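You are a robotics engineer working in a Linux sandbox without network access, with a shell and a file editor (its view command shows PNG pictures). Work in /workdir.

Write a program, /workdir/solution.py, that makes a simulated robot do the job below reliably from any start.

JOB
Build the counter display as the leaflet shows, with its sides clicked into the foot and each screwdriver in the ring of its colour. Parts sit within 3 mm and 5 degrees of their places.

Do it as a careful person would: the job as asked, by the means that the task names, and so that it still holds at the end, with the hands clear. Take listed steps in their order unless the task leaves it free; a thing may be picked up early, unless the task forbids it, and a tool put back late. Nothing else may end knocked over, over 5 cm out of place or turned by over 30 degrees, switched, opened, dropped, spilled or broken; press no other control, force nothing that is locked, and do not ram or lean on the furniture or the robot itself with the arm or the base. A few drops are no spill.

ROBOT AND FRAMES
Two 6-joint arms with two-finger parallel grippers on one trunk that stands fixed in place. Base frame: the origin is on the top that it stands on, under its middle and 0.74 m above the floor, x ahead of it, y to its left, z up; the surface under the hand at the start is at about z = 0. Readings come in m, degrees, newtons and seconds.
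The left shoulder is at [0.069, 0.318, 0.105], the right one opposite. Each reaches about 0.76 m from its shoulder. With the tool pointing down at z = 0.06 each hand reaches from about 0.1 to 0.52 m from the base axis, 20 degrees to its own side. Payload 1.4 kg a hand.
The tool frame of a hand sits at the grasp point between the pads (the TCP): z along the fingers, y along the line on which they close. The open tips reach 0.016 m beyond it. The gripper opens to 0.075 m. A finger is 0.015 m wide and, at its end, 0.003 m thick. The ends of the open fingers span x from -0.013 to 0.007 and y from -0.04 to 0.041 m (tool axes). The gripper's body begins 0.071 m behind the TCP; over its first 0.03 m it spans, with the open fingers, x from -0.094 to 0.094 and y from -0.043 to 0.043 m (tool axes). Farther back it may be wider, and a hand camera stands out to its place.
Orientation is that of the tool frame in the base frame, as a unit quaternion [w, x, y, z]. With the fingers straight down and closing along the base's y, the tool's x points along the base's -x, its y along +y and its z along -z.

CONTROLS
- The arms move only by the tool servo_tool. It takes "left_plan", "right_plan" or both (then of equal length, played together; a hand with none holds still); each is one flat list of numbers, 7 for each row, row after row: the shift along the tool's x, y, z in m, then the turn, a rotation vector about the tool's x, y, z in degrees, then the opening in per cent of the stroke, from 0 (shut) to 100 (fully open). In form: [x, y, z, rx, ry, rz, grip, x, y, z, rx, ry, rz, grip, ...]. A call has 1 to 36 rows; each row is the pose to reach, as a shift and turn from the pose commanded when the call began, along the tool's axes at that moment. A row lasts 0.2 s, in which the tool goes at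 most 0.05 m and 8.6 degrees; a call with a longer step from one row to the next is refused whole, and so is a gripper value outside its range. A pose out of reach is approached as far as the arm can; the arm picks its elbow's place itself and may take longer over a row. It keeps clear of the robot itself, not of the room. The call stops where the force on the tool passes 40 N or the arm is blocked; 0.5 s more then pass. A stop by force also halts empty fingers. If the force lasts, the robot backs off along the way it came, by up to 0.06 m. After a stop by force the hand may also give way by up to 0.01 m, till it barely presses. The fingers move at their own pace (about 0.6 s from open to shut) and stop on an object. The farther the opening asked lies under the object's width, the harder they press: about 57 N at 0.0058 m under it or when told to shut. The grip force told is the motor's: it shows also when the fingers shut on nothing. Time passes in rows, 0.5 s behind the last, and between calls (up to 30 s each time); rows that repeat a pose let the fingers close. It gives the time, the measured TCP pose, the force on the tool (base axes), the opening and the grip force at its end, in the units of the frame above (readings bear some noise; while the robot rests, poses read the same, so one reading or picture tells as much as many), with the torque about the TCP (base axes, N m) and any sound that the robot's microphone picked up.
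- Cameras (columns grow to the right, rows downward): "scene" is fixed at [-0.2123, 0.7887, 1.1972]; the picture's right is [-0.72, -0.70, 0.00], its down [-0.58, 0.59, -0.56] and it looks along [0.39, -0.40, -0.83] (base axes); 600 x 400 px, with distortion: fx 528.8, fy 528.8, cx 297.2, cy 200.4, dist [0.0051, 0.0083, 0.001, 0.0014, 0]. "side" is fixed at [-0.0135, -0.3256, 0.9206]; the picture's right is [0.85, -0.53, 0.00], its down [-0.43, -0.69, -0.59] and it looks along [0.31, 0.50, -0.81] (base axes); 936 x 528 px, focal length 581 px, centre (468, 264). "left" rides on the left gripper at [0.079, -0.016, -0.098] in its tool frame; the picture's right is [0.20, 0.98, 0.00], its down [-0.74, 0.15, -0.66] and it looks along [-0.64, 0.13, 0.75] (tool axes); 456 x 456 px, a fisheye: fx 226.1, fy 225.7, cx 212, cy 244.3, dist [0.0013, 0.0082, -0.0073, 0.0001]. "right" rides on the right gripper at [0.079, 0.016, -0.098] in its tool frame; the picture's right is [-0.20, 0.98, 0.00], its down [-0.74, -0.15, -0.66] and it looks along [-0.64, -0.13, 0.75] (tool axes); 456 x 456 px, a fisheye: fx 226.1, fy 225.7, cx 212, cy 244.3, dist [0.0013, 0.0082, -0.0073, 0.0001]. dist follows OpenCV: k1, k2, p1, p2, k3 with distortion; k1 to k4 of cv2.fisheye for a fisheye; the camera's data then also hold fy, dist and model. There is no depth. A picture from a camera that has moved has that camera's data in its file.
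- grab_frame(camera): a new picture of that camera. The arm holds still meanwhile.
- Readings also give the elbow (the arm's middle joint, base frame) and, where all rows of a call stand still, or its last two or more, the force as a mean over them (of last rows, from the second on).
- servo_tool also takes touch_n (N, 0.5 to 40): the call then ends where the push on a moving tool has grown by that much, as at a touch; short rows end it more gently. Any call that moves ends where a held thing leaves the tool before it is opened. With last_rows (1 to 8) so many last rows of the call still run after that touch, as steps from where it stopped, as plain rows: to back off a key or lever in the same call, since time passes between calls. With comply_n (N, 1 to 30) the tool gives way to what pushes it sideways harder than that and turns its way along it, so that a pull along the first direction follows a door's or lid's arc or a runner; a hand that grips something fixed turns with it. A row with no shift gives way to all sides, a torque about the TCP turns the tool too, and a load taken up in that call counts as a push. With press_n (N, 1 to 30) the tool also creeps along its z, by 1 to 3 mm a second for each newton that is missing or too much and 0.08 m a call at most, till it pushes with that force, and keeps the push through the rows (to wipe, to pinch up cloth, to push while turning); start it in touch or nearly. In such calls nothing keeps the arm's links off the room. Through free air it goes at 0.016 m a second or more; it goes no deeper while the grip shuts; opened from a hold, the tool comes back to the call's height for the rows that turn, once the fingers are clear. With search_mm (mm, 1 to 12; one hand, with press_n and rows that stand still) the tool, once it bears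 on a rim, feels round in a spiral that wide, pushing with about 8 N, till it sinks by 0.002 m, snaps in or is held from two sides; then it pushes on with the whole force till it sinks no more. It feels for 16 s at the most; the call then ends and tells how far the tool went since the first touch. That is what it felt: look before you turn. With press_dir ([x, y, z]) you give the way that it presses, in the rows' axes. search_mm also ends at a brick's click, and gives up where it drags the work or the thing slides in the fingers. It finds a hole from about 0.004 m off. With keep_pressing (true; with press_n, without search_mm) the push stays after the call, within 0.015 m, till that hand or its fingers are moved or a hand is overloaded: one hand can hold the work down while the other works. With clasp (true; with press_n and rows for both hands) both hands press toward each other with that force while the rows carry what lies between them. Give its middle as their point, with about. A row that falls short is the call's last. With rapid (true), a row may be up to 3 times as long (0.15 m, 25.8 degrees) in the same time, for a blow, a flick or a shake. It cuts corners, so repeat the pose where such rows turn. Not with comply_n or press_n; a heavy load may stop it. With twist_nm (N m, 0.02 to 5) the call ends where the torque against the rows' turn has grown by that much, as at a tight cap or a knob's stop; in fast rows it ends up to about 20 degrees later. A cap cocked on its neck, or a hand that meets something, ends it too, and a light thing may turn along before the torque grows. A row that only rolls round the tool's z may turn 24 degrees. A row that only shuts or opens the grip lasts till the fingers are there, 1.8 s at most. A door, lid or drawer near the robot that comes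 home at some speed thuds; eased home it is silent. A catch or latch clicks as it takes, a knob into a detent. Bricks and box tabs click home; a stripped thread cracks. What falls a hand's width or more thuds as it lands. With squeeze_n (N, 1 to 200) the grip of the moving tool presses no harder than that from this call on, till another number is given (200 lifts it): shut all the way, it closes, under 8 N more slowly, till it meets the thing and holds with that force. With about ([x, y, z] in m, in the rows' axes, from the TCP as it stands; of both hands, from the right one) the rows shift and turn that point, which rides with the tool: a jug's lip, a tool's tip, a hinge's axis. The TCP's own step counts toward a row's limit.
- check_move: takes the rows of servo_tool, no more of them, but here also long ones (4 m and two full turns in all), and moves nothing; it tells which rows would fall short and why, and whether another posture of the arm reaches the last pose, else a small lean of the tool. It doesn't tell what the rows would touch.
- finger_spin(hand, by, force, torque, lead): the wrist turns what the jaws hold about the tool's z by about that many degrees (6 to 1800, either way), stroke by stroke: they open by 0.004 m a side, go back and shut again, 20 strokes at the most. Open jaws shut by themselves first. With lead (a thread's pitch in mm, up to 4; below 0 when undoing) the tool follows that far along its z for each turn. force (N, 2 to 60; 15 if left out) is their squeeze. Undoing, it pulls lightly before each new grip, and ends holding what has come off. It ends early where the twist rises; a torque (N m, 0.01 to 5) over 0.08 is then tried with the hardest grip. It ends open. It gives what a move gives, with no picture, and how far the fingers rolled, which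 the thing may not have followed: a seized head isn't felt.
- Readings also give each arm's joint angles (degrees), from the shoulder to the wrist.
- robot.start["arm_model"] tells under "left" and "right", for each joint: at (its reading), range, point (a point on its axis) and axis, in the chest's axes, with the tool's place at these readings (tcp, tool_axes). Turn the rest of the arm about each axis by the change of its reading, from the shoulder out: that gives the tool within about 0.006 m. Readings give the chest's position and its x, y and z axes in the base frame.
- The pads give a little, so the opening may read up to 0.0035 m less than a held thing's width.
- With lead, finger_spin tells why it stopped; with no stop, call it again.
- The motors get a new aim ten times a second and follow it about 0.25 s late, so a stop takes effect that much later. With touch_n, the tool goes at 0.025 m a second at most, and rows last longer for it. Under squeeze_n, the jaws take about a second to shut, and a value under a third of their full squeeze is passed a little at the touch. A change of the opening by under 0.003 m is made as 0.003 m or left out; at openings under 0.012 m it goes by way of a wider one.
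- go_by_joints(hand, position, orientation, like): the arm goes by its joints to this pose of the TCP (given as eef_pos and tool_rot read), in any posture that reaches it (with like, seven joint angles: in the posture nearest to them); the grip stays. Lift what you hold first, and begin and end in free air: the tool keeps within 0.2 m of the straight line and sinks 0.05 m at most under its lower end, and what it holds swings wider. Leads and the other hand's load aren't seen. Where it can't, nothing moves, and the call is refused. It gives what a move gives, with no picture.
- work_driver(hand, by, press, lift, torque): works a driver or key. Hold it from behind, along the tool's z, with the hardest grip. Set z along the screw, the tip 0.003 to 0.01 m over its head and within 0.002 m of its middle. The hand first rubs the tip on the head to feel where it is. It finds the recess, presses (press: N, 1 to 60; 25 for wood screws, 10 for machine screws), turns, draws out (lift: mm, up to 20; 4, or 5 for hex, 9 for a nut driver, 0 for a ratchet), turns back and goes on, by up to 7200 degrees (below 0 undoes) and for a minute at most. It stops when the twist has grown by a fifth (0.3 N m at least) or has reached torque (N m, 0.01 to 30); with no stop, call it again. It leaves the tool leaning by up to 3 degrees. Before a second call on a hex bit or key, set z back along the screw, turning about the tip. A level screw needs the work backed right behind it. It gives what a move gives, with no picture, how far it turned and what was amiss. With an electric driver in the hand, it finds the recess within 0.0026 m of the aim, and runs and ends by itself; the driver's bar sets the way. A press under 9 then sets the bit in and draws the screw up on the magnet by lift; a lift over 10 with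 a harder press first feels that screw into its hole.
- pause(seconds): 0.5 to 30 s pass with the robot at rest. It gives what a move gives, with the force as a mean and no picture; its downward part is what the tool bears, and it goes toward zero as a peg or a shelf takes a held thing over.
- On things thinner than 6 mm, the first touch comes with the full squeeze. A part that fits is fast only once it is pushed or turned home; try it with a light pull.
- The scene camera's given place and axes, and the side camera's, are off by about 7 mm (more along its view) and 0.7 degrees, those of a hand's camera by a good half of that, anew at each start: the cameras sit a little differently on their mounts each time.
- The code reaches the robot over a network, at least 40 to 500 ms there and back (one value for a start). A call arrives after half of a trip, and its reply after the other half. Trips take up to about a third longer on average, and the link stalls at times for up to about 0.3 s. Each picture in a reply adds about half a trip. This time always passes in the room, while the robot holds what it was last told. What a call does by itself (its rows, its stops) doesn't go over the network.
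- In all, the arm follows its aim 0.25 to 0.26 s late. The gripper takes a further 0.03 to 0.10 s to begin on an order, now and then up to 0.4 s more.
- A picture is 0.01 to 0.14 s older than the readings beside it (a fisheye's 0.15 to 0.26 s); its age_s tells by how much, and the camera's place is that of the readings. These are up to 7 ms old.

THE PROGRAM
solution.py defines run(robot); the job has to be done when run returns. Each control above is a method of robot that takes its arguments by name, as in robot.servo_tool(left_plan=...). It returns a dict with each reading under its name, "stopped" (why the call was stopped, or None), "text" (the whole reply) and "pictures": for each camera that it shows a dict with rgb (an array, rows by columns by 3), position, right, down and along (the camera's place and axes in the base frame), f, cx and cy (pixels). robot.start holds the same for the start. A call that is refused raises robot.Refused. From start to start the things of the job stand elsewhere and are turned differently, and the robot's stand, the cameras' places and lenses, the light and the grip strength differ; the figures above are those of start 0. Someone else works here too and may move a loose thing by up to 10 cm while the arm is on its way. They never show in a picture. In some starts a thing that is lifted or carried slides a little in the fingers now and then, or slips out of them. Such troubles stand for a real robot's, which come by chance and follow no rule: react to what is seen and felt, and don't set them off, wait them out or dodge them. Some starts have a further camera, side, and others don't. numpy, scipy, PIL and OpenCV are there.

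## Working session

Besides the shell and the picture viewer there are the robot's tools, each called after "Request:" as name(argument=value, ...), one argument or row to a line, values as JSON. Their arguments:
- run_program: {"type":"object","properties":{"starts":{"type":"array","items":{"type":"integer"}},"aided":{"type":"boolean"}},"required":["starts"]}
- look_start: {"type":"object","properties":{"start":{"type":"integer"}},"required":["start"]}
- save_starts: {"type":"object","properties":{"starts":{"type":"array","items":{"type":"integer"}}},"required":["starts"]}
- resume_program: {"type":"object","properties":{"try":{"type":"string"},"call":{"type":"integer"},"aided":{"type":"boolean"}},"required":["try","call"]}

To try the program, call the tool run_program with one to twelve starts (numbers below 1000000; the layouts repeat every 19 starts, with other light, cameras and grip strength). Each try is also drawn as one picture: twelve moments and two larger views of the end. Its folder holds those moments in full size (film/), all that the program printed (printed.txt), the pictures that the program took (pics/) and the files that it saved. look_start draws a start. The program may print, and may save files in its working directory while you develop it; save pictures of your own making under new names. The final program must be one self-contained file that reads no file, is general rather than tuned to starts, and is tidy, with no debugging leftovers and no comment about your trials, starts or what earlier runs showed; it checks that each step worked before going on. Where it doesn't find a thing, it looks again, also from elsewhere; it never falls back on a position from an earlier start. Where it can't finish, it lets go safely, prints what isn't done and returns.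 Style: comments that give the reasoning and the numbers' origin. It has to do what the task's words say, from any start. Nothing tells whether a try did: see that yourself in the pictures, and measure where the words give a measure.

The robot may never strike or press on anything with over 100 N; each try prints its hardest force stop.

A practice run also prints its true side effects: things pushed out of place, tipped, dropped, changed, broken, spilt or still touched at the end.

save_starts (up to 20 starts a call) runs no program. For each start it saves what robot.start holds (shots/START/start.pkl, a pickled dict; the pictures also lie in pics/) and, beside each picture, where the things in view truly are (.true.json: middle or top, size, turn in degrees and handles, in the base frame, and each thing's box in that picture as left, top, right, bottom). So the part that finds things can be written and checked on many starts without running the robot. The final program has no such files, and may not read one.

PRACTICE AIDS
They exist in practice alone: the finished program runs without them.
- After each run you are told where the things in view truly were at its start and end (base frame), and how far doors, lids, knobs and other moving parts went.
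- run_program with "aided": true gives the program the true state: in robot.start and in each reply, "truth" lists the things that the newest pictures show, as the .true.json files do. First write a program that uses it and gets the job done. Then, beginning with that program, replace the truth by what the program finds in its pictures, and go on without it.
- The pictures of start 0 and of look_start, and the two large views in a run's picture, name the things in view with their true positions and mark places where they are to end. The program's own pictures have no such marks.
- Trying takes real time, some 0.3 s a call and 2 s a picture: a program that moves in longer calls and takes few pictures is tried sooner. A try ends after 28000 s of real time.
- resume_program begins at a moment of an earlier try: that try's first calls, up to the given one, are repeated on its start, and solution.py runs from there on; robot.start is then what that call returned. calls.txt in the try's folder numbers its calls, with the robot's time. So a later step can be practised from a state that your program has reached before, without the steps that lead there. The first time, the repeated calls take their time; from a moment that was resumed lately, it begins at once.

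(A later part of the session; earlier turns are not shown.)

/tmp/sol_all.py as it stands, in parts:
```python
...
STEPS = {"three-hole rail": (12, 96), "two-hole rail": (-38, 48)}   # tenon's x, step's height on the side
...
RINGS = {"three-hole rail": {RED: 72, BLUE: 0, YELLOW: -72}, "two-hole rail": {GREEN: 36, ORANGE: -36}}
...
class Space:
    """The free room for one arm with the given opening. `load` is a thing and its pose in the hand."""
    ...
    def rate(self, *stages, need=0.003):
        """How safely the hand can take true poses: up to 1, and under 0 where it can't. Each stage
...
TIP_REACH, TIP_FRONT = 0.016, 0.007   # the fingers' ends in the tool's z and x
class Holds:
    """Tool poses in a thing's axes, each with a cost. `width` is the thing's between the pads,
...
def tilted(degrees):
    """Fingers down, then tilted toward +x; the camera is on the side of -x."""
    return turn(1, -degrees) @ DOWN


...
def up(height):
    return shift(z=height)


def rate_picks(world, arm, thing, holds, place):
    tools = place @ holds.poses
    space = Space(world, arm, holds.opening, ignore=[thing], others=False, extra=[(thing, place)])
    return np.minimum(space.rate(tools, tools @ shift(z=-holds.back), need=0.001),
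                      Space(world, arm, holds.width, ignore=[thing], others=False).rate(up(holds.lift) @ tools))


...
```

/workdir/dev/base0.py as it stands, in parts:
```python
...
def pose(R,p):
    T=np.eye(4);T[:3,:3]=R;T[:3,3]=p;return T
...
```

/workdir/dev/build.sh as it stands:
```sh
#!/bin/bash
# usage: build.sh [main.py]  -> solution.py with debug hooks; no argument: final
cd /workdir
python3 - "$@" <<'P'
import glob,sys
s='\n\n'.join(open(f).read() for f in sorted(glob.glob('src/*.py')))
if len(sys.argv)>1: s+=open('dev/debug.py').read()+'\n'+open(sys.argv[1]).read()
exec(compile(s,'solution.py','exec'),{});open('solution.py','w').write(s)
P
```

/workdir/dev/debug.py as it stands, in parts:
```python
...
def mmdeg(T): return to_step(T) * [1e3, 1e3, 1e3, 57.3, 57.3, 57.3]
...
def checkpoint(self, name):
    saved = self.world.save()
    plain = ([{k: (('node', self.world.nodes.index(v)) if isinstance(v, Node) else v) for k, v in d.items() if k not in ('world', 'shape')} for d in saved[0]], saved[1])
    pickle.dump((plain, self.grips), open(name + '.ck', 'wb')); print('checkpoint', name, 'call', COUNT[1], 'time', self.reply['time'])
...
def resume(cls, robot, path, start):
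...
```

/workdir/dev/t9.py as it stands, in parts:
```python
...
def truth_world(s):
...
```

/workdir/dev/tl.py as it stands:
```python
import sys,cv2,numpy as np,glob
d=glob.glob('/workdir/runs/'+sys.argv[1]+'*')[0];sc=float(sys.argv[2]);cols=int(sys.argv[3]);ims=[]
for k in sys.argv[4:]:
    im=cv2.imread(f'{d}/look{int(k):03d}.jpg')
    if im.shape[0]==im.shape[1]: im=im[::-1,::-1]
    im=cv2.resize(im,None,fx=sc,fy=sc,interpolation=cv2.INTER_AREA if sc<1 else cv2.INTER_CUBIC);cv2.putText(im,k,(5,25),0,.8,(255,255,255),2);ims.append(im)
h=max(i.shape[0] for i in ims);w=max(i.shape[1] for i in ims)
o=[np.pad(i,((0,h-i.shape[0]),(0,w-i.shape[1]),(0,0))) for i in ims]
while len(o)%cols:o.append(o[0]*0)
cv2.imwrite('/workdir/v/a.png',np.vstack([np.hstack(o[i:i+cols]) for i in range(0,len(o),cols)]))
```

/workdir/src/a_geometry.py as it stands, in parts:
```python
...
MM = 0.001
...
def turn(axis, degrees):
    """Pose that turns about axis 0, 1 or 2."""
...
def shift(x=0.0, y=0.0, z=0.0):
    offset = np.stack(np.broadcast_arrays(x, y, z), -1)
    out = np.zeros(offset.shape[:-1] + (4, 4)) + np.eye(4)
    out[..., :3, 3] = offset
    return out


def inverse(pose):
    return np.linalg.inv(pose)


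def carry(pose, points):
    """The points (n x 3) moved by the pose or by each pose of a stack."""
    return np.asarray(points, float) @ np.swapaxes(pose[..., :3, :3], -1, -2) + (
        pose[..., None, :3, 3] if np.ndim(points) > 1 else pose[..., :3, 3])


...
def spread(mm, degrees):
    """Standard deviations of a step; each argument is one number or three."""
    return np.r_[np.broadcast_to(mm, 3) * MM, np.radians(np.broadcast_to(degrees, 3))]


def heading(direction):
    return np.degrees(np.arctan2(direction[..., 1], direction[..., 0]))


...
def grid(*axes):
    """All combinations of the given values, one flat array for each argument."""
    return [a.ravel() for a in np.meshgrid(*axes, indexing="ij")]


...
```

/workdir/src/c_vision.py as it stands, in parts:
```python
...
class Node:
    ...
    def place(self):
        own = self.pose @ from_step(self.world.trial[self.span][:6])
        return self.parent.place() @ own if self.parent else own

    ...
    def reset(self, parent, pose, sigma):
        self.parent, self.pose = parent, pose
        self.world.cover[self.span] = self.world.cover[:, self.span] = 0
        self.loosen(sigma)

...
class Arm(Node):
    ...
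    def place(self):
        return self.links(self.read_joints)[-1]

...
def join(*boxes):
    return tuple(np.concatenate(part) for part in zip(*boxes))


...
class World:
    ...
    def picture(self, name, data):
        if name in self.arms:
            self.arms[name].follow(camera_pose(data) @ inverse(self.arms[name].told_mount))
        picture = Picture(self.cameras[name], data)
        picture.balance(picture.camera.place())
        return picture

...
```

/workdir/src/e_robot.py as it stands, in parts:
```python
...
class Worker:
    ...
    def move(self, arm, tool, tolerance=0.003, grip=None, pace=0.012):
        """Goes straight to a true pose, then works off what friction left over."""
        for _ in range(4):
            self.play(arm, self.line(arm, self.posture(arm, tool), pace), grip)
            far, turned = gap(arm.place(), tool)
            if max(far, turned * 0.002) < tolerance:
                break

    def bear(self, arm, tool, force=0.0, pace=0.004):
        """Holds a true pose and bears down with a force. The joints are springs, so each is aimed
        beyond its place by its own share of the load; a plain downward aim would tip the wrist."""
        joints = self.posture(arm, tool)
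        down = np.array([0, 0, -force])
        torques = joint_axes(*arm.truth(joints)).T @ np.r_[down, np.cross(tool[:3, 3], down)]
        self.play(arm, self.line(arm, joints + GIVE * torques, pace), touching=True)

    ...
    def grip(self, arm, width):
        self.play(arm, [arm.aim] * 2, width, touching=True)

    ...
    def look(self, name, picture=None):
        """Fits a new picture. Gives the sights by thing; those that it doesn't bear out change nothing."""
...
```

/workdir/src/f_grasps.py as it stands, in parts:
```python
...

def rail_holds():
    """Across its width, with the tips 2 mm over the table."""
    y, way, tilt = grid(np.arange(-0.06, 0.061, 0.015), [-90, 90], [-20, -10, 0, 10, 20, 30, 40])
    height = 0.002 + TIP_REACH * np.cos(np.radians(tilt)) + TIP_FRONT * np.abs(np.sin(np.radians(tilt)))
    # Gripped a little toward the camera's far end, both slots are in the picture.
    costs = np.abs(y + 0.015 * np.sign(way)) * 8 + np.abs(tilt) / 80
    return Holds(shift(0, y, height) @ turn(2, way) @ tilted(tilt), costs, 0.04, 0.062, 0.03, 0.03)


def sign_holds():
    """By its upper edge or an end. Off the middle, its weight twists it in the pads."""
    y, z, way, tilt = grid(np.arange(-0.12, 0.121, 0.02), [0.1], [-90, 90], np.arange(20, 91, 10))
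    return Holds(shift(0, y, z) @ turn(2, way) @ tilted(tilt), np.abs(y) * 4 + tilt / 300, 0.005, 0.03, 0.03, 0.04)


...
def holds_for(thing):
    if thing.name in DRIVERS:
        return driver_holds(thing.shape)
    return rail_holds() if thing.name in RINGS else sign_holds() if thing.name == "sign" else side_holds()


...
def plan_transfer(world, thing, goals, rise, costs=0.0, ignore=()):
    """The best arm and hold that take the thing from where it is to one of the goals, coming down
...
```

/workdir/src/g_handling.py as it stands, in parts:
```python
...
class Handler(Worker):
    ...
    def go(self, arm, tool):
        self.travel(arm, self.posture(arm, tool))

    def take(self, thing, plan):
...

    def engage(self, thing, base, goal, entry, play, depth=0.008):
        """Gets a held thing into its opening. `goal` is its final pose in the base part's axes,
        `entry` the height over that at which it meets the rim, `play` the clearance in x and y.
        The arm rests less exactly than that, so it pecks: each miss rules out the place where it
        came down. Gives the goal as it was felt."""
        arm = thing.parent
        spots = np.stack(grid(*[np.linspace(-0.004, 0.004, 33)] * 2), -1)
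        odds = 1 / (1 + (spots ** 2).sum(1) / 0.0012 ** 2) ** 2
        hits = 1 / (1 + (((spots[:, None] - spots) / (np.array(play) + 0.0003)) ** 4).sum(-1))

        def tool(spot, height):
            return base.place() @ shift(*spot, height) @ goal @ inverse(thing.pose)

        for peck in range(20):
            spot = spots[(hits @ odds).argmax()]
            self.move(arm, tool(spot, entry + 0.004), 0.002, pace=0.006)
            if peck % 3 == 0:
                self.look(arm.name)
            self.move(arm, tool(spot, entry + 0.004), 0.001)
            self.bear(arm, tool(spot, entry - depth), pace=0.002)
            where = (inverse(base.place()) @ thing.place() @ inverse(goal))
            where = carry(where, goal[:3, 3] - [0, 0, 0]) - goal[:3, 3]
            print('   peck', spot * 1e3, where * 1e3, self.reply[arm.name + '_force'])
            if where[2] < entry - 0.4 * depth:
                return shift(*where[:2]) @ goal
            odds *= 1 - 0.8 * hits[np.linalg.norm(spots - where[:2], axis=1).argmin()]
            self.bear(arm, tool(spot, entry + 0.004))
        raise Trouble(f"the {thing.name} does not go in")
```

Request:
resume_program(
  try="010_start0",
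  call=29,
)

```text
start 0: the program ran to its end; ended at 221 s after 71 calls; force stops 0; side effects: none; picture: runs/014_start0/film.png
truly, at the start (base frame, m): display foot middle [0.331, 0.159, 0.013], turned -79.0 degrees; display sign middle [0.37, -0.194, 0.06], turned 11.0 degrees; green stubby screwdriver middle [0.22, 0.363, 0.013], turned -1.0 degrees; orange stubby screwdriver middle [0.157, 0.452, 0.013], turned 7.0 degrees; two-hole rail middle [0.151, 0.21, 0.007], turned 96.0 degrees; red screwdriver middle [0.366, 0.425, 0.013], turned 92.0 degrees; blue screwdriver middle [0.466, 0.491, 0.013], turned 89.0 degrees; yellow screwdriver middle [0.4, 0.356, 0.013], turned 95.0 degrees; three-hole rail middle [0.489, 0.133, 0.007], turned -88.0 degrees; stepped display side middle [0.304, -0.064, 0.101], turned -79.0 degrees; stepped display side middle [0.318, -0.133, 0.101], turned -79.0 degrees; yellow bit holder carton middle [0.245, 0.71, 0.008], turned 5.0 degrees; clear model cover middle [0.425, -0.37, 0.012], turned -90.0 degrees; yellow selector cam middle [0.265, -0.273, 0.029], turned -20.0 degrees; toothed ratchet wheel middle [0.275, -0.36, 0.025], turned -90.0 degrees; slotted panel rest middle [0.357, -0.125, 0.013], turned -79.0 degrees
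truly, at the end (base frame, m): display foot middle [0.331, 0.159, 0.013], turned -79.0 degrees; display sign middle [0.37, -0.194, 0.06], turned 11.0 degrees; green stubby screwdriver middle [0.22, 0.363, 0.013], turned -1.0 degrees; orange stubby screwdriver middle [0.157, 0.452, 0.013], turned 7.0 degrees; two-hole rail middle [0.151, 0.21, 0.007], turned 96.0 degrees; red screwdriver middle [0.366, 0.425, 0.013], turned 92.0 degrees; blue screwdriver middle [0.466, 0.491, 0.013], turned 89.0 degrees; yellow screwdriver middle [0.4, 0.356, 0.013], turned 95.0 degrees; three-hole rail middle [0.489, 0.133, 0.007], turned -88.0 degrees; stepped display side middle [0.31, 0.267, 0.102], turned -79.0 degrees; stepped display side middle [0.353, 0.051, 0.102], turned -78.0 degrees; slotted panel rest middle [0.357, -0.125, 0.013], turned -79.0 degrees; display leaflet middle [0.624, 0.165, 0.133], turned -90.0 degrees; yellow bit holder carton middle [0.245, 0.71, 0.008], turned 5.0 degrees; yellow selector cam middle [0.265, -0.273, 0.029], turned -20.0 degrees; green grease tin middle [0.395, 0.72, 0.008], turned -90.0 degrees
truly, parts that move: brown mailer right inner wall turns from 90 (shut) to 0 (open) degrees: -0 at the start, -0 to -0 on the way, -0 at the end
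9.4
right 1.5 [ -5.     0.    88.     0.   150.01   0.  ]
  look 9 right c38 t163 [-0.5 -0.7  1.   0.  -0.  -0. ] foot:0.83/114 rest:0.98/80 leaflet:0.93/28 sign:0.76/104 first:0.88/12 second:0.92/146 three:0.89/133 yellow:0.83/15 blue:0.82/15
  look 10 right c40 t165 [-0.  -0.4  0.4 -0.  -0.  -0. ] foot:0.82/115 rest:0.97/95 leaflet:0.96/28 sign:0.78/102 first:0.91/12 second:0.87/145 three:0.89/133 yellow:0.77/15 blue:0.75/15
  look 11 right c43 t169 [-0.2 -0.5  0.2  0.   0.3  0. ] foot:0.78/114 rest:0.95/37 leaflet:0.97/23 sign:0.88/45 second:0.82/121 three:0.89/138 yellow:0.72/18 blue:0.89/15
  look 12 right c48 t176 [ 0.2  0.1 -0.2 -0.   0.  -0.1] foot:0.81/116 rest:0.94/38 leaflet:0.95/34 sign:0.96/70 first:0.84/9 second:0.99/85 three:0.89/138 yellow:0.72/18 blue:0.75/17
width 0.0083 hold [ 0.51  0.22 -0.78  0.41 -0.27  0.14]
  look 13 right c50 t180 [-0.1  1.2  1.3  0.1 -0.2  0.1] foot:0.88/134 rest:0.99/60 leaflet:0.82/44 sign:0.79/34 first:1.00/94 second:0.95/85 three:0.92/162 yellow:0.91/18 blue:0.83/13
[ 2.08 -0.29 45.79  0.38  0.02 -0.32]
checkpoint sec_above call 50 time 179.6
  look 14 right c53 t184 [-0.6 -0.6 -0.   0.   0.1  0. ] foot:0.86/146 rest:0.99/64 leaflet:0.79/42 sign:1.00/34 first:0.98/81 second:0.97/85 three:0.92/167 yellow:0.76/18 blue:0.95/12
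   peck [0. 0.] [ 0.2  -1.25  9.08] [0.5, 1.4, 0.0]
0 [ 0.48 -1.63  2.36  0.05 -0.28 -0.06] [0.8, 1.9, 1.8]
5 [-0.46 -1.76  1.24 -0.15  0.09 -0.  ] [-1.3, -1.9, 4.6]
10 [-1.34 -1.48  0.05 -0.05  0.21  0.13] [-0.8, 0.0, 11.1]
   play 62 None F [0.3, 1.8, 16.3] w 0.0083 ['heard: snap'] ['stopped', 'text', 'time', "right joints allow a turn about the tool's z of", 'chest position', 'chest axes', 'heard', 'pictures']
15 [-3.26 -1.86 -1.94 -0.14  0.56  0.22] [0.3, 1.8, 16.3]
20 [-5.37 -3.49 -4.42 -0.49  0.85  0.34] [-0.3, -0.6, 20.6]
25 [ -6.98  -4.69 -10.05  -0.99   1.51   0.3 ] [-0.8, -0.8, 24.0]
30 [ -7.64  -5.3  -10.85  -1.25   1.66   0.46] [0.1, 1.7, 30.1]
  look 15 right c68 t217 [ 0.9 -0.4 -0.6 -0.   0.1 -0.1] foot:0.73/150 rest:0.99/66 leaflet:0.92/38 sign:1.00/28 first:1.00/56 second:1.00/65 three:0.93/165 yellow:0.82/18 blue:1.00/13
  seen [-0.26 -0.19  1.68 -0.18 -0.38  0.19] hold [ 0.38  0.23 -0.79  0.27 -0.58  0.01]
  look 16 right c71 t221 [-0.4  0.1  0.7  0.  -0.2  0. ] foot:0.77/161 rest:0.99/63 leaflet:0.80/39 sign:0.95/36 first:0.97/148 second:0.87/142 three:0.93/159 yellow:0.59/17 blue:0.97/10
  seen [-0.02 -0.15  1.12  0.05 -0.33  0.23]
checkpoint sec_done call 71 time 221.1
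```

```bash
cd /workdir; sed -n '1,/checkpoint fir_done/p' runs/014_start0/printed.txt | cut -c1-200; python3 dev/tl.py 014 0.8 2 8 16
```

```text
left 1.375 [  3.     0.    80.     0.   145.01   0.  ]
  look 1 left c4 t94 [ 0.2  1.  -0.3 -0.3 -0.3 -0.2] foot:0.87/175 rest:0.99/40 leaflet:0.90/16 sign:0.74/56 first:0.89/145 second:0.93/197 three:0.86/126 yellow:0.72/31 blue:0.81/32 red:0.71/40
  look 2 left c6 t97 [-0.2 -0.   0.  -0.   0.   0. ] foot:0.85/175 rest:0.97/38 leaflet:0.91/16 sign:0.73/54 first:0.88/142 second:0.93/192 three:0.86/121 yellow:0.73/31 blue:0.90/32 red:0.71/39
  look 3 left c8 t99 [ 0.6  0.   0.4 -0.  -0.   0.1] foot:0.81/183 rest:0.97/20 leaflet:1.00/11 sign:0.98/16 first:0.89/137 second:0.98/173 three:0.84/108 yellow:0.76/32 blue:0.77/33 red:0.87/37
  look 4 left c14 t107 [ 0.5  0.2  1.1 -0.   0.1 -0.1] foot:0.84/186 rest:0.97/20 leaflet:0.93/25 sign:0.70/43 first:0.92/127 second:0.94/223 three:0.84/119 yellow:0.75/33 blue:0.95/34 red:0.79/39
width 0.0083 hold [-0.58  0.46 -0.77  0.61 -0.6   0.04]
  look 5 left c16 t113 [-0.9 -1.2 -0.8  0.2 -0.1 -0. ] foot:0.93/116 leaflet:0.68/23 first:0.95/124 three:0.91/179 yellow:0.80/54 blue:0.72/48 red:0.89/67 green:0.69/52
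[-7.24 -0.86 36.24  0.22  1.82  0.6 ]
checkpoint fir_above call 16 time 113.0
  look 6 left c18 t116 [ 0.7 -0.8 -0.1 -0.   0.  -0.1] foot:0.94/108 leaflet:0.82/18 first:0.92/123 three:0.91/182 yellow:0.85/59 blue:0.94/48 red:0.90/70 green:0.62/53
   peck [0. 0.] [ 0.   -0.07 13.51] [-0.4, 0.1, -0.1]
0 [ 0.04 -0.25  2.7   0.03 -0.09  0.11] [-0.4, 0.3, 0.9]
5 [-0.7  -0.32  1.41 -0.02  0.17 -0.04] [-0.6, -0.6, 6.1]
10 [-1.65  0.38  0.73 -0.14  0.39  0.04] [0.1, -0.1, 11.1]
   play 25 None F [2.9, -0.4, 15.6] w 0.0083 ['heard: snap'] ['stopped', 'text', 'time', "left joints allow a turn about the tool's z of", 'chest position', 'chest axes', 'heard', 'pictures']
15 [-4.07  1.32 -2.45  0.17  1.09  0.  ] [2.9, -0.4, 15.6]
20 [-6.41  2.3  -5.82  0.45  1.42 -0.04] [1.1, -0.6, 19.2]
25 [-7.17  3.   -6.4   0.51  1.64 -0.14] [0.1, 0.7, 24.5]
30 [-7.34  3.79 -7.09  0.69  1.62  0.04] [0.4, -1.3, 28.5]
  look 7 left c31 t146 [ 0.3 -0.2  0.1  0.   0.  -0.1] foot:0.75/113 leaflet:0.96/10 first:0.93/100 three:0.92/184 yellow:0.86/56 blue:0.89/49 red:0.90/70 green:0.63/50
  seen [-0.25  0.19  0.39 -0.04  0.18  0.24] hold [-0.57  0.42 -1.07  0.2  -0.81  0.08]
  look 8 left c34 t149 [ 0.3  0.1  0.2  0.   0.1 -0. ] foot:0.77/136 rest:1.00/7 leaflet:0.92/47 first:0.98/144 three:0.92/171 yellow:0.90/51 blue:0.80/45 red:0.95/63 green:0.67/51
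  seen [-0.75  0.34  1.31  0.25  0.24  0.34]
checkpoint fir_done call 34 time 149.4
```

View /workdir/v/a.png

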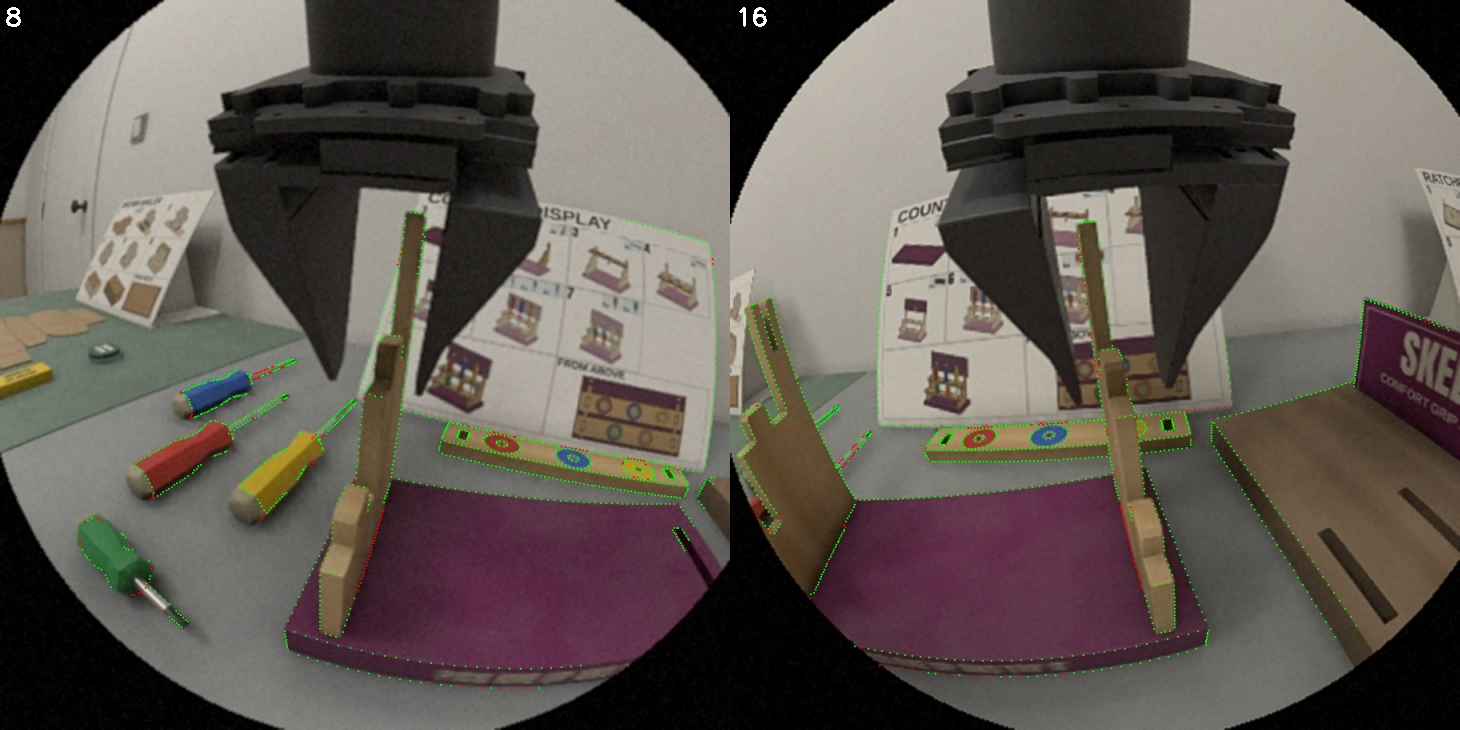

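```bash
cd /workdir
cat > dev/t10.py <<'E'
from t9 import *
def rh(leans):
    y, way, tilt, lean = grid(np.arange(-0.075, 0.076, 0.015), [-90, 90], [-30,-20, -10, 0, 10, 20, 30, 40],leans)
    height = 0.003 + TIP_REACH * np.cos(np.radians(tilt)) + TIP_FRONT * np.abs(np.sin(np.radians(tilt)))+.02*np.abs(np.radians(lean))
    costs = np.abs(y + 0.015 * np.sign(way)) * 8 + np.abs(tilt) / 80+lean/50
    return Holds(shift(0, y, height) @turn(1,-lean)@ turn(2, way) @ tilted(tilt), costs, 0.04, 0.058, 0.025, 0.025),np.c_[y*1e3,way,tilt,lean]
for name,leans in (('three-hole rail',[0,8]),('two-hole rail',[9])):
  print(name)
  for s in range(19):
    w=truth_world(s);W=w.world;T=w.things;F=T['foot'].place()
    G={'first side':shift(0,.11,.026),'second side':shift(0,-.11,.026),'three-hole rail':shift(.012,0,.122),'two-hole rail':shift(-.038,0,.074)}
    for n,p in G.items():
        if n==name: break
        T[n].reset(T['foot'],p,spread(.1,.1))
    H,par=rh(leans);th=T[name];g=F@G[name]
    out=[]
    for arm in W.arms.values():
        pk=rate_picks(W,arm,th,H,th.place())
        sp2=Space(W,arm,.044,ignore=[th,T['three-hole rail']],others=False)
        pl=sp2.rate(g@H.poses,up(.022)@g@H.poses)
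        both=np.minimum(pk,pl);k=np.where(both>0,both-H.costs*.5,-9).argmax()
        out.append(f'{arm.name[0]} pick{(pk>0).sum():3d} place{(pl>0).sum():3d} both{(both>0).sum():3d} '+(f'{par[k].astype(int)} {pk[k]:.1f} {pl[k]:.1f}' if both.max()>0 else ''))
    print(s,F[:2,3],round(float(heading(F[:3,0]))),th.place()[:2,3],round(float(heading(th.place()[:3,0]))),' | '.join(out))
E
cd dev; python3 t10.py
```

```text
three-hole rail
0 [0.33 0.16] 11 [0.49 0.13] 2 l pick147 place 95 both 63 [ 15 -90   0   8] 0.2 0.7 | r pick  0 place 11 both  0 
1 [0.33 0.37] -6 [0.46 0.35] -179 l pick273 place138 both123 [ 30 -90 -20   0] 1.0 1.0 | r pick  0 place  0 both  0 
2 [0.3  0.33] 0 [0.46 0.38] -2 l pick315 place151 both151 [ 15 -90   0   8] 0.7 0.9 | r pick  0 place  0 both  0 
3 [0.35 0.16] -5 [0.47 0.17] 0 l pick107 place144 both 67 [  0 -90  40   0] 1.0 1.0 | r pick  5 place 14 both  3 [-45  90  40   0] 0.5 0.2
4 [0.34 0.36] 5 [0.47 0.36] 0 l pick245 place155 both133 [ 15 -90   0   8] 0.7 1.0 | r pick  0 place  0 both  0 
5 [0.34 0.18] -3 [0.46 0.15] -5 l pick206 place151 both126 [-30  90 -20   0] 1.0 1.0 | r pick  2 place 10 both  1 [-15  90  40   0] 0.4 0.5
6 [0.36 0.34] 1 [0.47 0.34] 0 l pick142 place152 both 81 [-15  90   0   8] 0.7 1.0 | r pick  0 place  0 both  0 
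7 [ 0.31 -0.06] 5 [ 0.46 -0.02] 5 l pick 80 place 61 both 61 [ 30 -90  20   0] 1.0 1.0 | r pick158 place 84 both 82 [-15  90  20   0] 1.0 1.0
8 [0.32 0.36] 7 [0.46 0.36] 6 l pick310 place156 both138 [ 15 -90   0   8] 0.7 1.0 | r pick  0 place  0 both  0 
9 [ 0.31 -0.05] 8 [ 0.45 -0.04] 1 l pick 69 place 63 both 57 [ 30 -90  20   0] 1.0 1.0 | r pick135 place 87 both 83 [-15  90  20   0] 1.0 1.0
10 [0.29 0.17] 0 [0.4  0.13] 178 l pick143 place130 both 42 [-15 -90   0   8] 0.6 0.8 | r pick  8 place 24 both  0 
11 [ 0.32 -0.05] 18 [ 0.47 -0.01] 1 l pick 93 place 62 both 59 [ 30 -90  20   0] 1.0 1.0 | r pick 88 place118 both 71 [ 0 90 30  0] 1.0 1.0
12 [0.34 0.27] 8 [0.47 0.24] 1 l pick225 place163 both111 [-45  90 -30   0] 1.0 1.0 | r pick  0 place  0 both  0 
13 [0.33 0.25] 0 [0.45 0.27] -179 l pick313 place165 both152 [-15  90   0   8] 0.7 1.0 | r pick  0 place  0 both  0 
14 [0.35 0.12] -2 [0.47 0.12] 0 l pick 95 place115 both 62 [ 15 -90  30   0] 1.0 1.0 | r pick 12 place 27 both 12 [-15  90  40   0] 0.9 1.0
15 [0.33 0.26] -5 [0.46 0.2 ] 1 l pick278 place168 both159 [-15  90   0   8] 0.7 1.0 | r pick  1 place  0 both  0 
16 [0.35 0.34] -4 [0.48 0.36] -4 l pick245 place145 both126 [ 15 -90   0   8] 0.7 1.0 | r pick  0 place  0 both  0 
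17 [0.35 0.09] 2 [0.46 0.08] 3 l pick 68 place 83 both 49 [ 15 -90  20   0] 1.0 1.0 | r pick 21 place 40 both 19 [-15  90  40   0] 1.0 1.0
18 [ 0.34 -0.04] 1 [ 0.48 -0.02] 6 l pick 54 place 57 both 46 [ 15 -90  30   0] 1.0 1.0 | r pick139 place 75 both 66 [-15  90  30   0] 1.0 1.0
two-hole rail
0 [0.33 0.16] 11 [0.15 0.21] -174 l pick 37 place 67 both  1 [60 90  0  9] 0.7 0.0 | r pick 23 place 30 both  0 
1 [0.33 0.37] -6 [0.13 0.55] 177 l pick 78 place 96 both 32 [ 15 -90   0   9] 0.7 0.6 | r pick  0 place  0 both  0 
2 [0.3  0.33] 0 [0.13 0.52] 170 l pick 70 place107 both 50 [ 15 -90   0   9] 0.7 1.0 | r pick  0 place  1 both  0 
3 [0.35 0.16] -5 [0.16 0.23] 178 l pick 80 place102 both 42 [-15  90   0   9] 0.7 0.6 | r pick 26 place 25 both  0 
4 [0.34 0.36] 5 [0.18 0.38] -2 l pick 56 place114 both 36 [-15  90   0   9] 0.7 1.0 | r pick  0 place  0 both  0 
5 [0.34 0.18] -3 [0.1  0.16] -99 l pick 92 place104 both 54 [-15  90   0   9] 0.7 0.7 | r pick  1 place 21 both  0 
6 [0.36 0.34] 1 [0.23 0.38] -179 l pick103 place117 both 79 [-15  90   0   9] 0.7 1.0 | r pick  0 place  0 both  0 
7 [ 0.31 -0.06] 5 [ 0.12 -0.04] -3 l pick  0 place 47 both  0  | r pick  8 place 64 both  1 [60 90  0  9] 0.0 0.2
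8 [0.32 0.36] 7 [0.09 0.48] 24 l pick 79 place114 both 55 [-15  90   0   9] 0.7 1.0 | r pick  0 place  0 both  0 
9 [ 0.31 -0.05] 8 [ 0.13 -0.01] 17 l pick 40 place 48 both 24 [  0 -90  10   9] 0.7 1.0 | r pick 25 place 65 both 24 [-75  90   0   9] 0.7 1.0
10 [0.29 0.17] 0 [0.16 0.18] -6 l pick 45 place 84 both 26 [ 45 -90   0   9] 0.7 1.0 | r pick 29 place 28 both 23 [-15  90  20   9] 0.7 1.0
11 [ 0.32 -0.05] 18 [ 0.15 -0.04] -168 l pick 65 place 44 both  0  | r pick 79 place 90 both 21 [  0 -90 -10   9] 0.7 0.8
12 [0.34 0.27] 8 [0.2  0.24] 1 l pick126 place113 both 92 [ 15 -90   0   9] 0.7 1.0 | r pick 22 place  4 both  1 [-75  90  30   9] 0.7 0.4
13 [0.33 0.25] 0 [0.18 0.23] 12 l pick 19 place113 both  2 [-60 -90   0   9] 0.7 0.2 | r pick 15 place  8 both  6 [-15  90  40   9] 0.7 1.0
14 [0.35 0.12] -2 [0.21 0.09] 14 l pick 78 place 80 both 62 [ 15 -90   0   9] 0.7 1.0 | r pick 60 place 35 both 34 [-30  90  10   9] 0.7 0.7
15 [0.33 0.26] -5 [0.2  0.22] 9 l pick 71 place114 both 49 [ 15 -90   0   9] 0.7 1.0 | r pick 30 place  6 both  4 [-15  90  40   9] 0.7 0.6
16 [0.35 0.34] -4 [0.2  0.35] 15 l pick127 place110 both 98 [ 15 -90   0   9] 0.7 1.0 | r pick  2 place  0 both  0 
17 [0.35 0.09] 2 [0.15 0.1 ] -172 l pick 65 place 64 both  0  | r pick 53 place 41 both  0 
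18 [ 0.34 -0.04] 1 [ 0.14 -0.06] 162 l pick 59 place 50 both  0  | r pick 69 place 61 both  0 
```

```bash
cd /workdir; python3 - <<'E'
p='src/f_grasps.py';s=open(p).read()
a=s.index("def rail_holds");b=s.index("def sign_holds")
s=s[:a]+'''def rail_holds(leans):
    """Across its width, with the lower tip 3 mm over the table. The hand may lean to the rail's front."""
    y, way, tilt, lean = grid(np.arange(-0.075, 0.076, 0.015), [-90, 90], np.arange(-30, 41, 10), leans)
    height = (0.003 + TIP_REACH * np.cos(np.radians(tilt)) + TIP_FRONT * np.abs(np.sin(np.radians(tilt)))
              + 0.02 * np.radians(lean))
    # Gripped a little toward the camera's far end, both slots are in the picture.
    costs = np.abs(y + 0.015 * np.sign(way)) * 6 + np.abs(tilt) / 100 + lean / 50
    return Holds(shift(0, y, height) @ turn(1, -lean) @ turn(2, way) @ tilted(tilt), costs, 0.04, 0.058, 0.025, 0.025)


'''+s[b:]
s=s.replace('return rail_holds() if thing.name in RINGS','return rail_holds([9]) if thing.name in RINGS')
open(p,'w').write(s)
p='src/g_handling.py';s=open(p).read()
a=s.index("            where = (inverse(base");b=s.index("            self.bear(arm, tool(spot, entry + 0.004))")
s=s[:a]+'''            off = carry(inverse(base.place()) @ thing.place(), points) - carry(goal, points)
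            where = off.mean(0)[:2]
            print('   peck', spot * 1e3, (off * 1e3).ravel(), self.reply[arm.name + '_force'])
            if off[:, 2].max() < entry - 0.4 * depth:
                return shift(*where) @ goal
            odds *= 1 - 0.8 * hits[np.linalg.norm(spots - where, axis=1).argmin()]
'''+s[b:]
s=s.replace("def engage(self, thing, base, goal, entry, play, depth=0.008):","def engage(self, thing, base, goal, points, entry, play, depth=0.008):")
open(p,'w').write(s)
E
cat > dev/x4.py <<'E'
def rel(self, thing, base, goal): return mmdeg(inverse(base.place() @ goal) @ thing.place()).round(2)
def run(robot):
    self=resume(Handler,robot,'/workdir/runs/014_start0/sec_done.ck',0)
    T=self.things; foot=T['foot']
    for name,(x,z) in list(STEPS.items())[:1]:
        thing=T[name]; goal=shift(x*MM,0,(26+z)*MM)
        plan=plan_transfer(self.world,thing,(foot.place()@goal)[None],.022); arm=plan.arm
        print(arm.name,plan.score,mmdeg(plan.hold))
        self.take(thing,plan); print('width',arm.width,'hold',mmdeg(thing.pose@plan.hold))
        tool=lambda h,g=goal: foot.place()@up(h)@g@inverse(thing.pose)
        self.go(arm,tool(.035)); self.look(arm.name); print(rel(self,thing,foot,goal),'hold',mmdeg(thing.pose@plan.hold))
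        checkpoint(self,name[:3]+'_above')
        felt=self.engage(thing,foot,goal,[(0,.11,0),(0,-.11,0)],.016,(.0015,.0005))
        self.look(arm.name); print('  seen',rel(self,thing,foot,goal),'hold',mmdeg(thing.pose@plan.hold))
        for F in (0,4):
            self.bear(arm,tool(0,felt),F); print(F,rel(self,thing,foot,goal),self.reply[arm.name+'_force'])
        self.bear(arm,tool(0,felt))
        self.look(arm.name); print('  seen',rel(self,thing,foot,goal),'hold',mmdeg(thing.pose@plan.hold))
        self.grip(arm,.05); thing.reset(foot,goal,spread((1,1,3),1))
        self.move(arm,arm.place()@shift(z=-.03),.005)
        self.look(arm.name); print('  seen',rel(self,thing,foot,goal))
        for n,y in (('first side',.11),('second side',-.11)): print(rel(self,T[n],foot,shift(0,y,.026)))
        checkpoint(self,name[:3]+'_done')
E
dev/build.sh dev/x4.py; tail -3 runs/014_start0/calls.txt
```

```text
98 219.2 s servo_tool
99 221.1 s servo_tool
100 221.2 s grab_frame
```

Request:
resume_program(
  try="014_start0",
  call=100,
)

```text
start 0: the program crashed; ended at 259 s after 17 calls; force stops 0; side effects: none; picture: runs/015_start0/film.png
truly, at the start (base frame, m): display foot middle [0.331, 0.159, 0.013], turned -79.0 degrees; display sign middle [0.37, -0.194, 0.06], turned 11.0 degrees; green stubby screwdriver middle [0.22, 0.363, 0.013], turned -1.0 degrees; orange stubby screwdriver middle [0.157, 0.452, 0.013], turned 7.0 degrees; two-hole rail middle [0.151, 0.21, 0.007], turned 96.0 degrees; red screwdriver middle [0.366, 0.425, 0.013], turned 92.0 degrees; blue screwdriver middle [0.466, 0.491, 0.013], turned 89.0 degrees; yellow screwdriver middle [0.4, 0.356, 0.013], turned 95.0 degrees; three-hole rail middle [0.489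, 0.133, 0.007], turned -88.0 degrees; stepped display side middle [0.304, -0.064, 0.101], turned -79.0 degrees; stepped display side middle [0.318, -0.133, 0.101], turned -79.0 degrees; yellow bit holder carton middle [0.245, 0.71, 0.008], turned 5.0 degrees; clear model cover middle [0.425, -0.37, 0.012], turned -90.0 degrees; yellow selector cam middle [0.265, -0.273, 0.029], turned -20.0 degrees; toothed ratchet wheel middle [0.275, -0.36, 0.025], turned -90.0 degrees; slotted panel rest middle [0.357, -0.125, 0.013], turned -79.0 degrees
truly, at the end (base frame, m): display foot middle [0.331, 0.159, 0.013], turned -79.0 degrees; display sign middle [0.37, -0.194, 0.06], turned 11.0 degrees; green stubby screwdriver middle [0.22, 0.363, 0.013], turned -1.0 degrees; orange stubby screwdriver middle [0.157, 0.452, 0.013], turned 7.0 degrees; two-hole rail middle [0.151, 0.21, 0.007], turned 96.0 degrees; red screwdriver middle [0.366, 0.425, 0.013], turned 92.0 degrees; blue screwdriver middle [0.466, 0.491, 0.013], turned 89.0 degrees; yellow screwdriver middle [0.4, 0.356, 0.013], turned 95.0 degrees; three-hole rail middle [0.499, 0.144, 0.007], turned -88.0 degrees; stepped display side middle [0.31, 0.267, 0.102], turned -79.0 degrees; stepped display side middle [0.364, 0.053, 0.113], turned -79.0 degrees; display leaflet middle [0.624, 0.165, 0.133], turned -90.0 degrees; wide bronze bush middle [0.27, -0.45, 0.005], turned -90.0 degrees; toothed ratchet wheel middle [0.275, -0.36, 0.025], turned -90.0 degrees; ratchet model base middle [0.325, -0.62, 0.037], turned -90.0 degrees; yellow selector cam middle [0.265, -0.273, 0.029], turned -20.0 degrees
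left 0.8119581343859588 [  0.    15.    23.11 118.62 116.99  -1.04]
  look 1 left c6 t241 [ 1.4 -0.1 -0.5 -0.2 -0.   0. ] leaflet:0.21/38 second:0.15/32 foot:0.61/78 rest:0.85/8 three:0.92/254
  look 2 left c8 t243 [ 0.3  0.4 -0.3  0.1  0.   0. ] leaflet:0.19/37 second:0.15/31 foot:0.59/77 rest:0.94/9 three:0.94/252
  look 3 left c10 t246 [ 0.3 -0.  -0.1 -0.   0.   0.1] leaflet:0.16/32 second:0.00/7 foot:0.54/67 three:0.94/251
  look 4 left c16 t255 [-0.2  0.2 -1.   0.1  0.1  0.2] second:0.16/34 foot:0.71/87 leaflet:0.75/8 three:0.95/219
width 0.0394 hold [-1.11  1.59  0.32 -2.47 -0.13  0.83]
   play 18 stopped in row 6 (left hand): the held thing left the tool; the commanded pose is now the measured one F [6.6, -1.4, 2.3] w 0.0 ['stopped in row 6 (left hand): the held thing left the tool; the commanded pose is now the measured one'] ['stopped', 'text', 'time', "left joints allow a turn about the tool's z of", 'chest position', 'chest axes', 'stopped in row 6 (left hand)', 'pictures']
Traceback (most recent call last):
  File "solution.py", line 1558, in run
    self.go(arm,tool(.035)); self.look(arm.name); print(rel(self,thing,foot,goal),'hold',mmdeg(thing.pose@plan.hold))
    ~~~~~~~^^^^^^^^^^^^^^^^
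  File "solution.py", line 1420, in go
    self.travel(arm, self.posture(arm, tool))
    ~~~~~~~~~~~^^^^^^^^^^^^^^^^^^^^^^^^^^^^^^
  File "solution.py", line 1227, in travel
    self.play(arm, reads + reads[-1:] * 2, grip)
    ~~~~~~~~~^^^^^^^^^^^^^^^^^^^^^^^^^^^^^^^^^^^
  File "solution.py", line 1515, in play
    try: _play(self, arm, reads, grip, touching)
         ~~~~~^^^^^^^^^^^^^^^^^^^^^^^^^^^^^^^^^^
  File "solution.py", line 1176, in play
    raise Trouble(f"the {arm.name} arm was stopped: {self.reply['stopped']}")
<run_path>.Trouble: the left arm was stopped: stopped in row 6 (left hand): the held thing left the tool; the commanded pose is now the measured one
```

```bash
cd /workdir; python3 dev/tl.py 015 0.8 2 1 4; tail -19 runs/015_start0/calls.txt; ls runs/015_start0/film
```

```text
99 220.9 s servo_tool
100 221.1 s grab_frame
101 227.3 s servo_tool
102 230.1 s servo_tool
103 231.4 s servo_tool
104 237.4 s servo_tool
105 241.1 s servo_tool
106 241.3 s grab_frame
107 243.4 s servo_tool
108 243.5 s grab_frame
109 246.2 s servo_tool
110 246.3 s grab_frame
111 248.3 s servo_tool
112 249.6 s servo_tool
113 251.4 s servo_tool
114 253.5 s servo_tool
115 254.9 s servo_tool
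116 255.1 s grab_frame
117 258.7 s servo_tool
00_80s.png
01_97s.png
02_103s.png
03_119s.png
04_132s.png
05_143s.png
06_165s.png
07_175s.png
08_196s.png
09_221s.png
10_237s.png
11_259s.png
```

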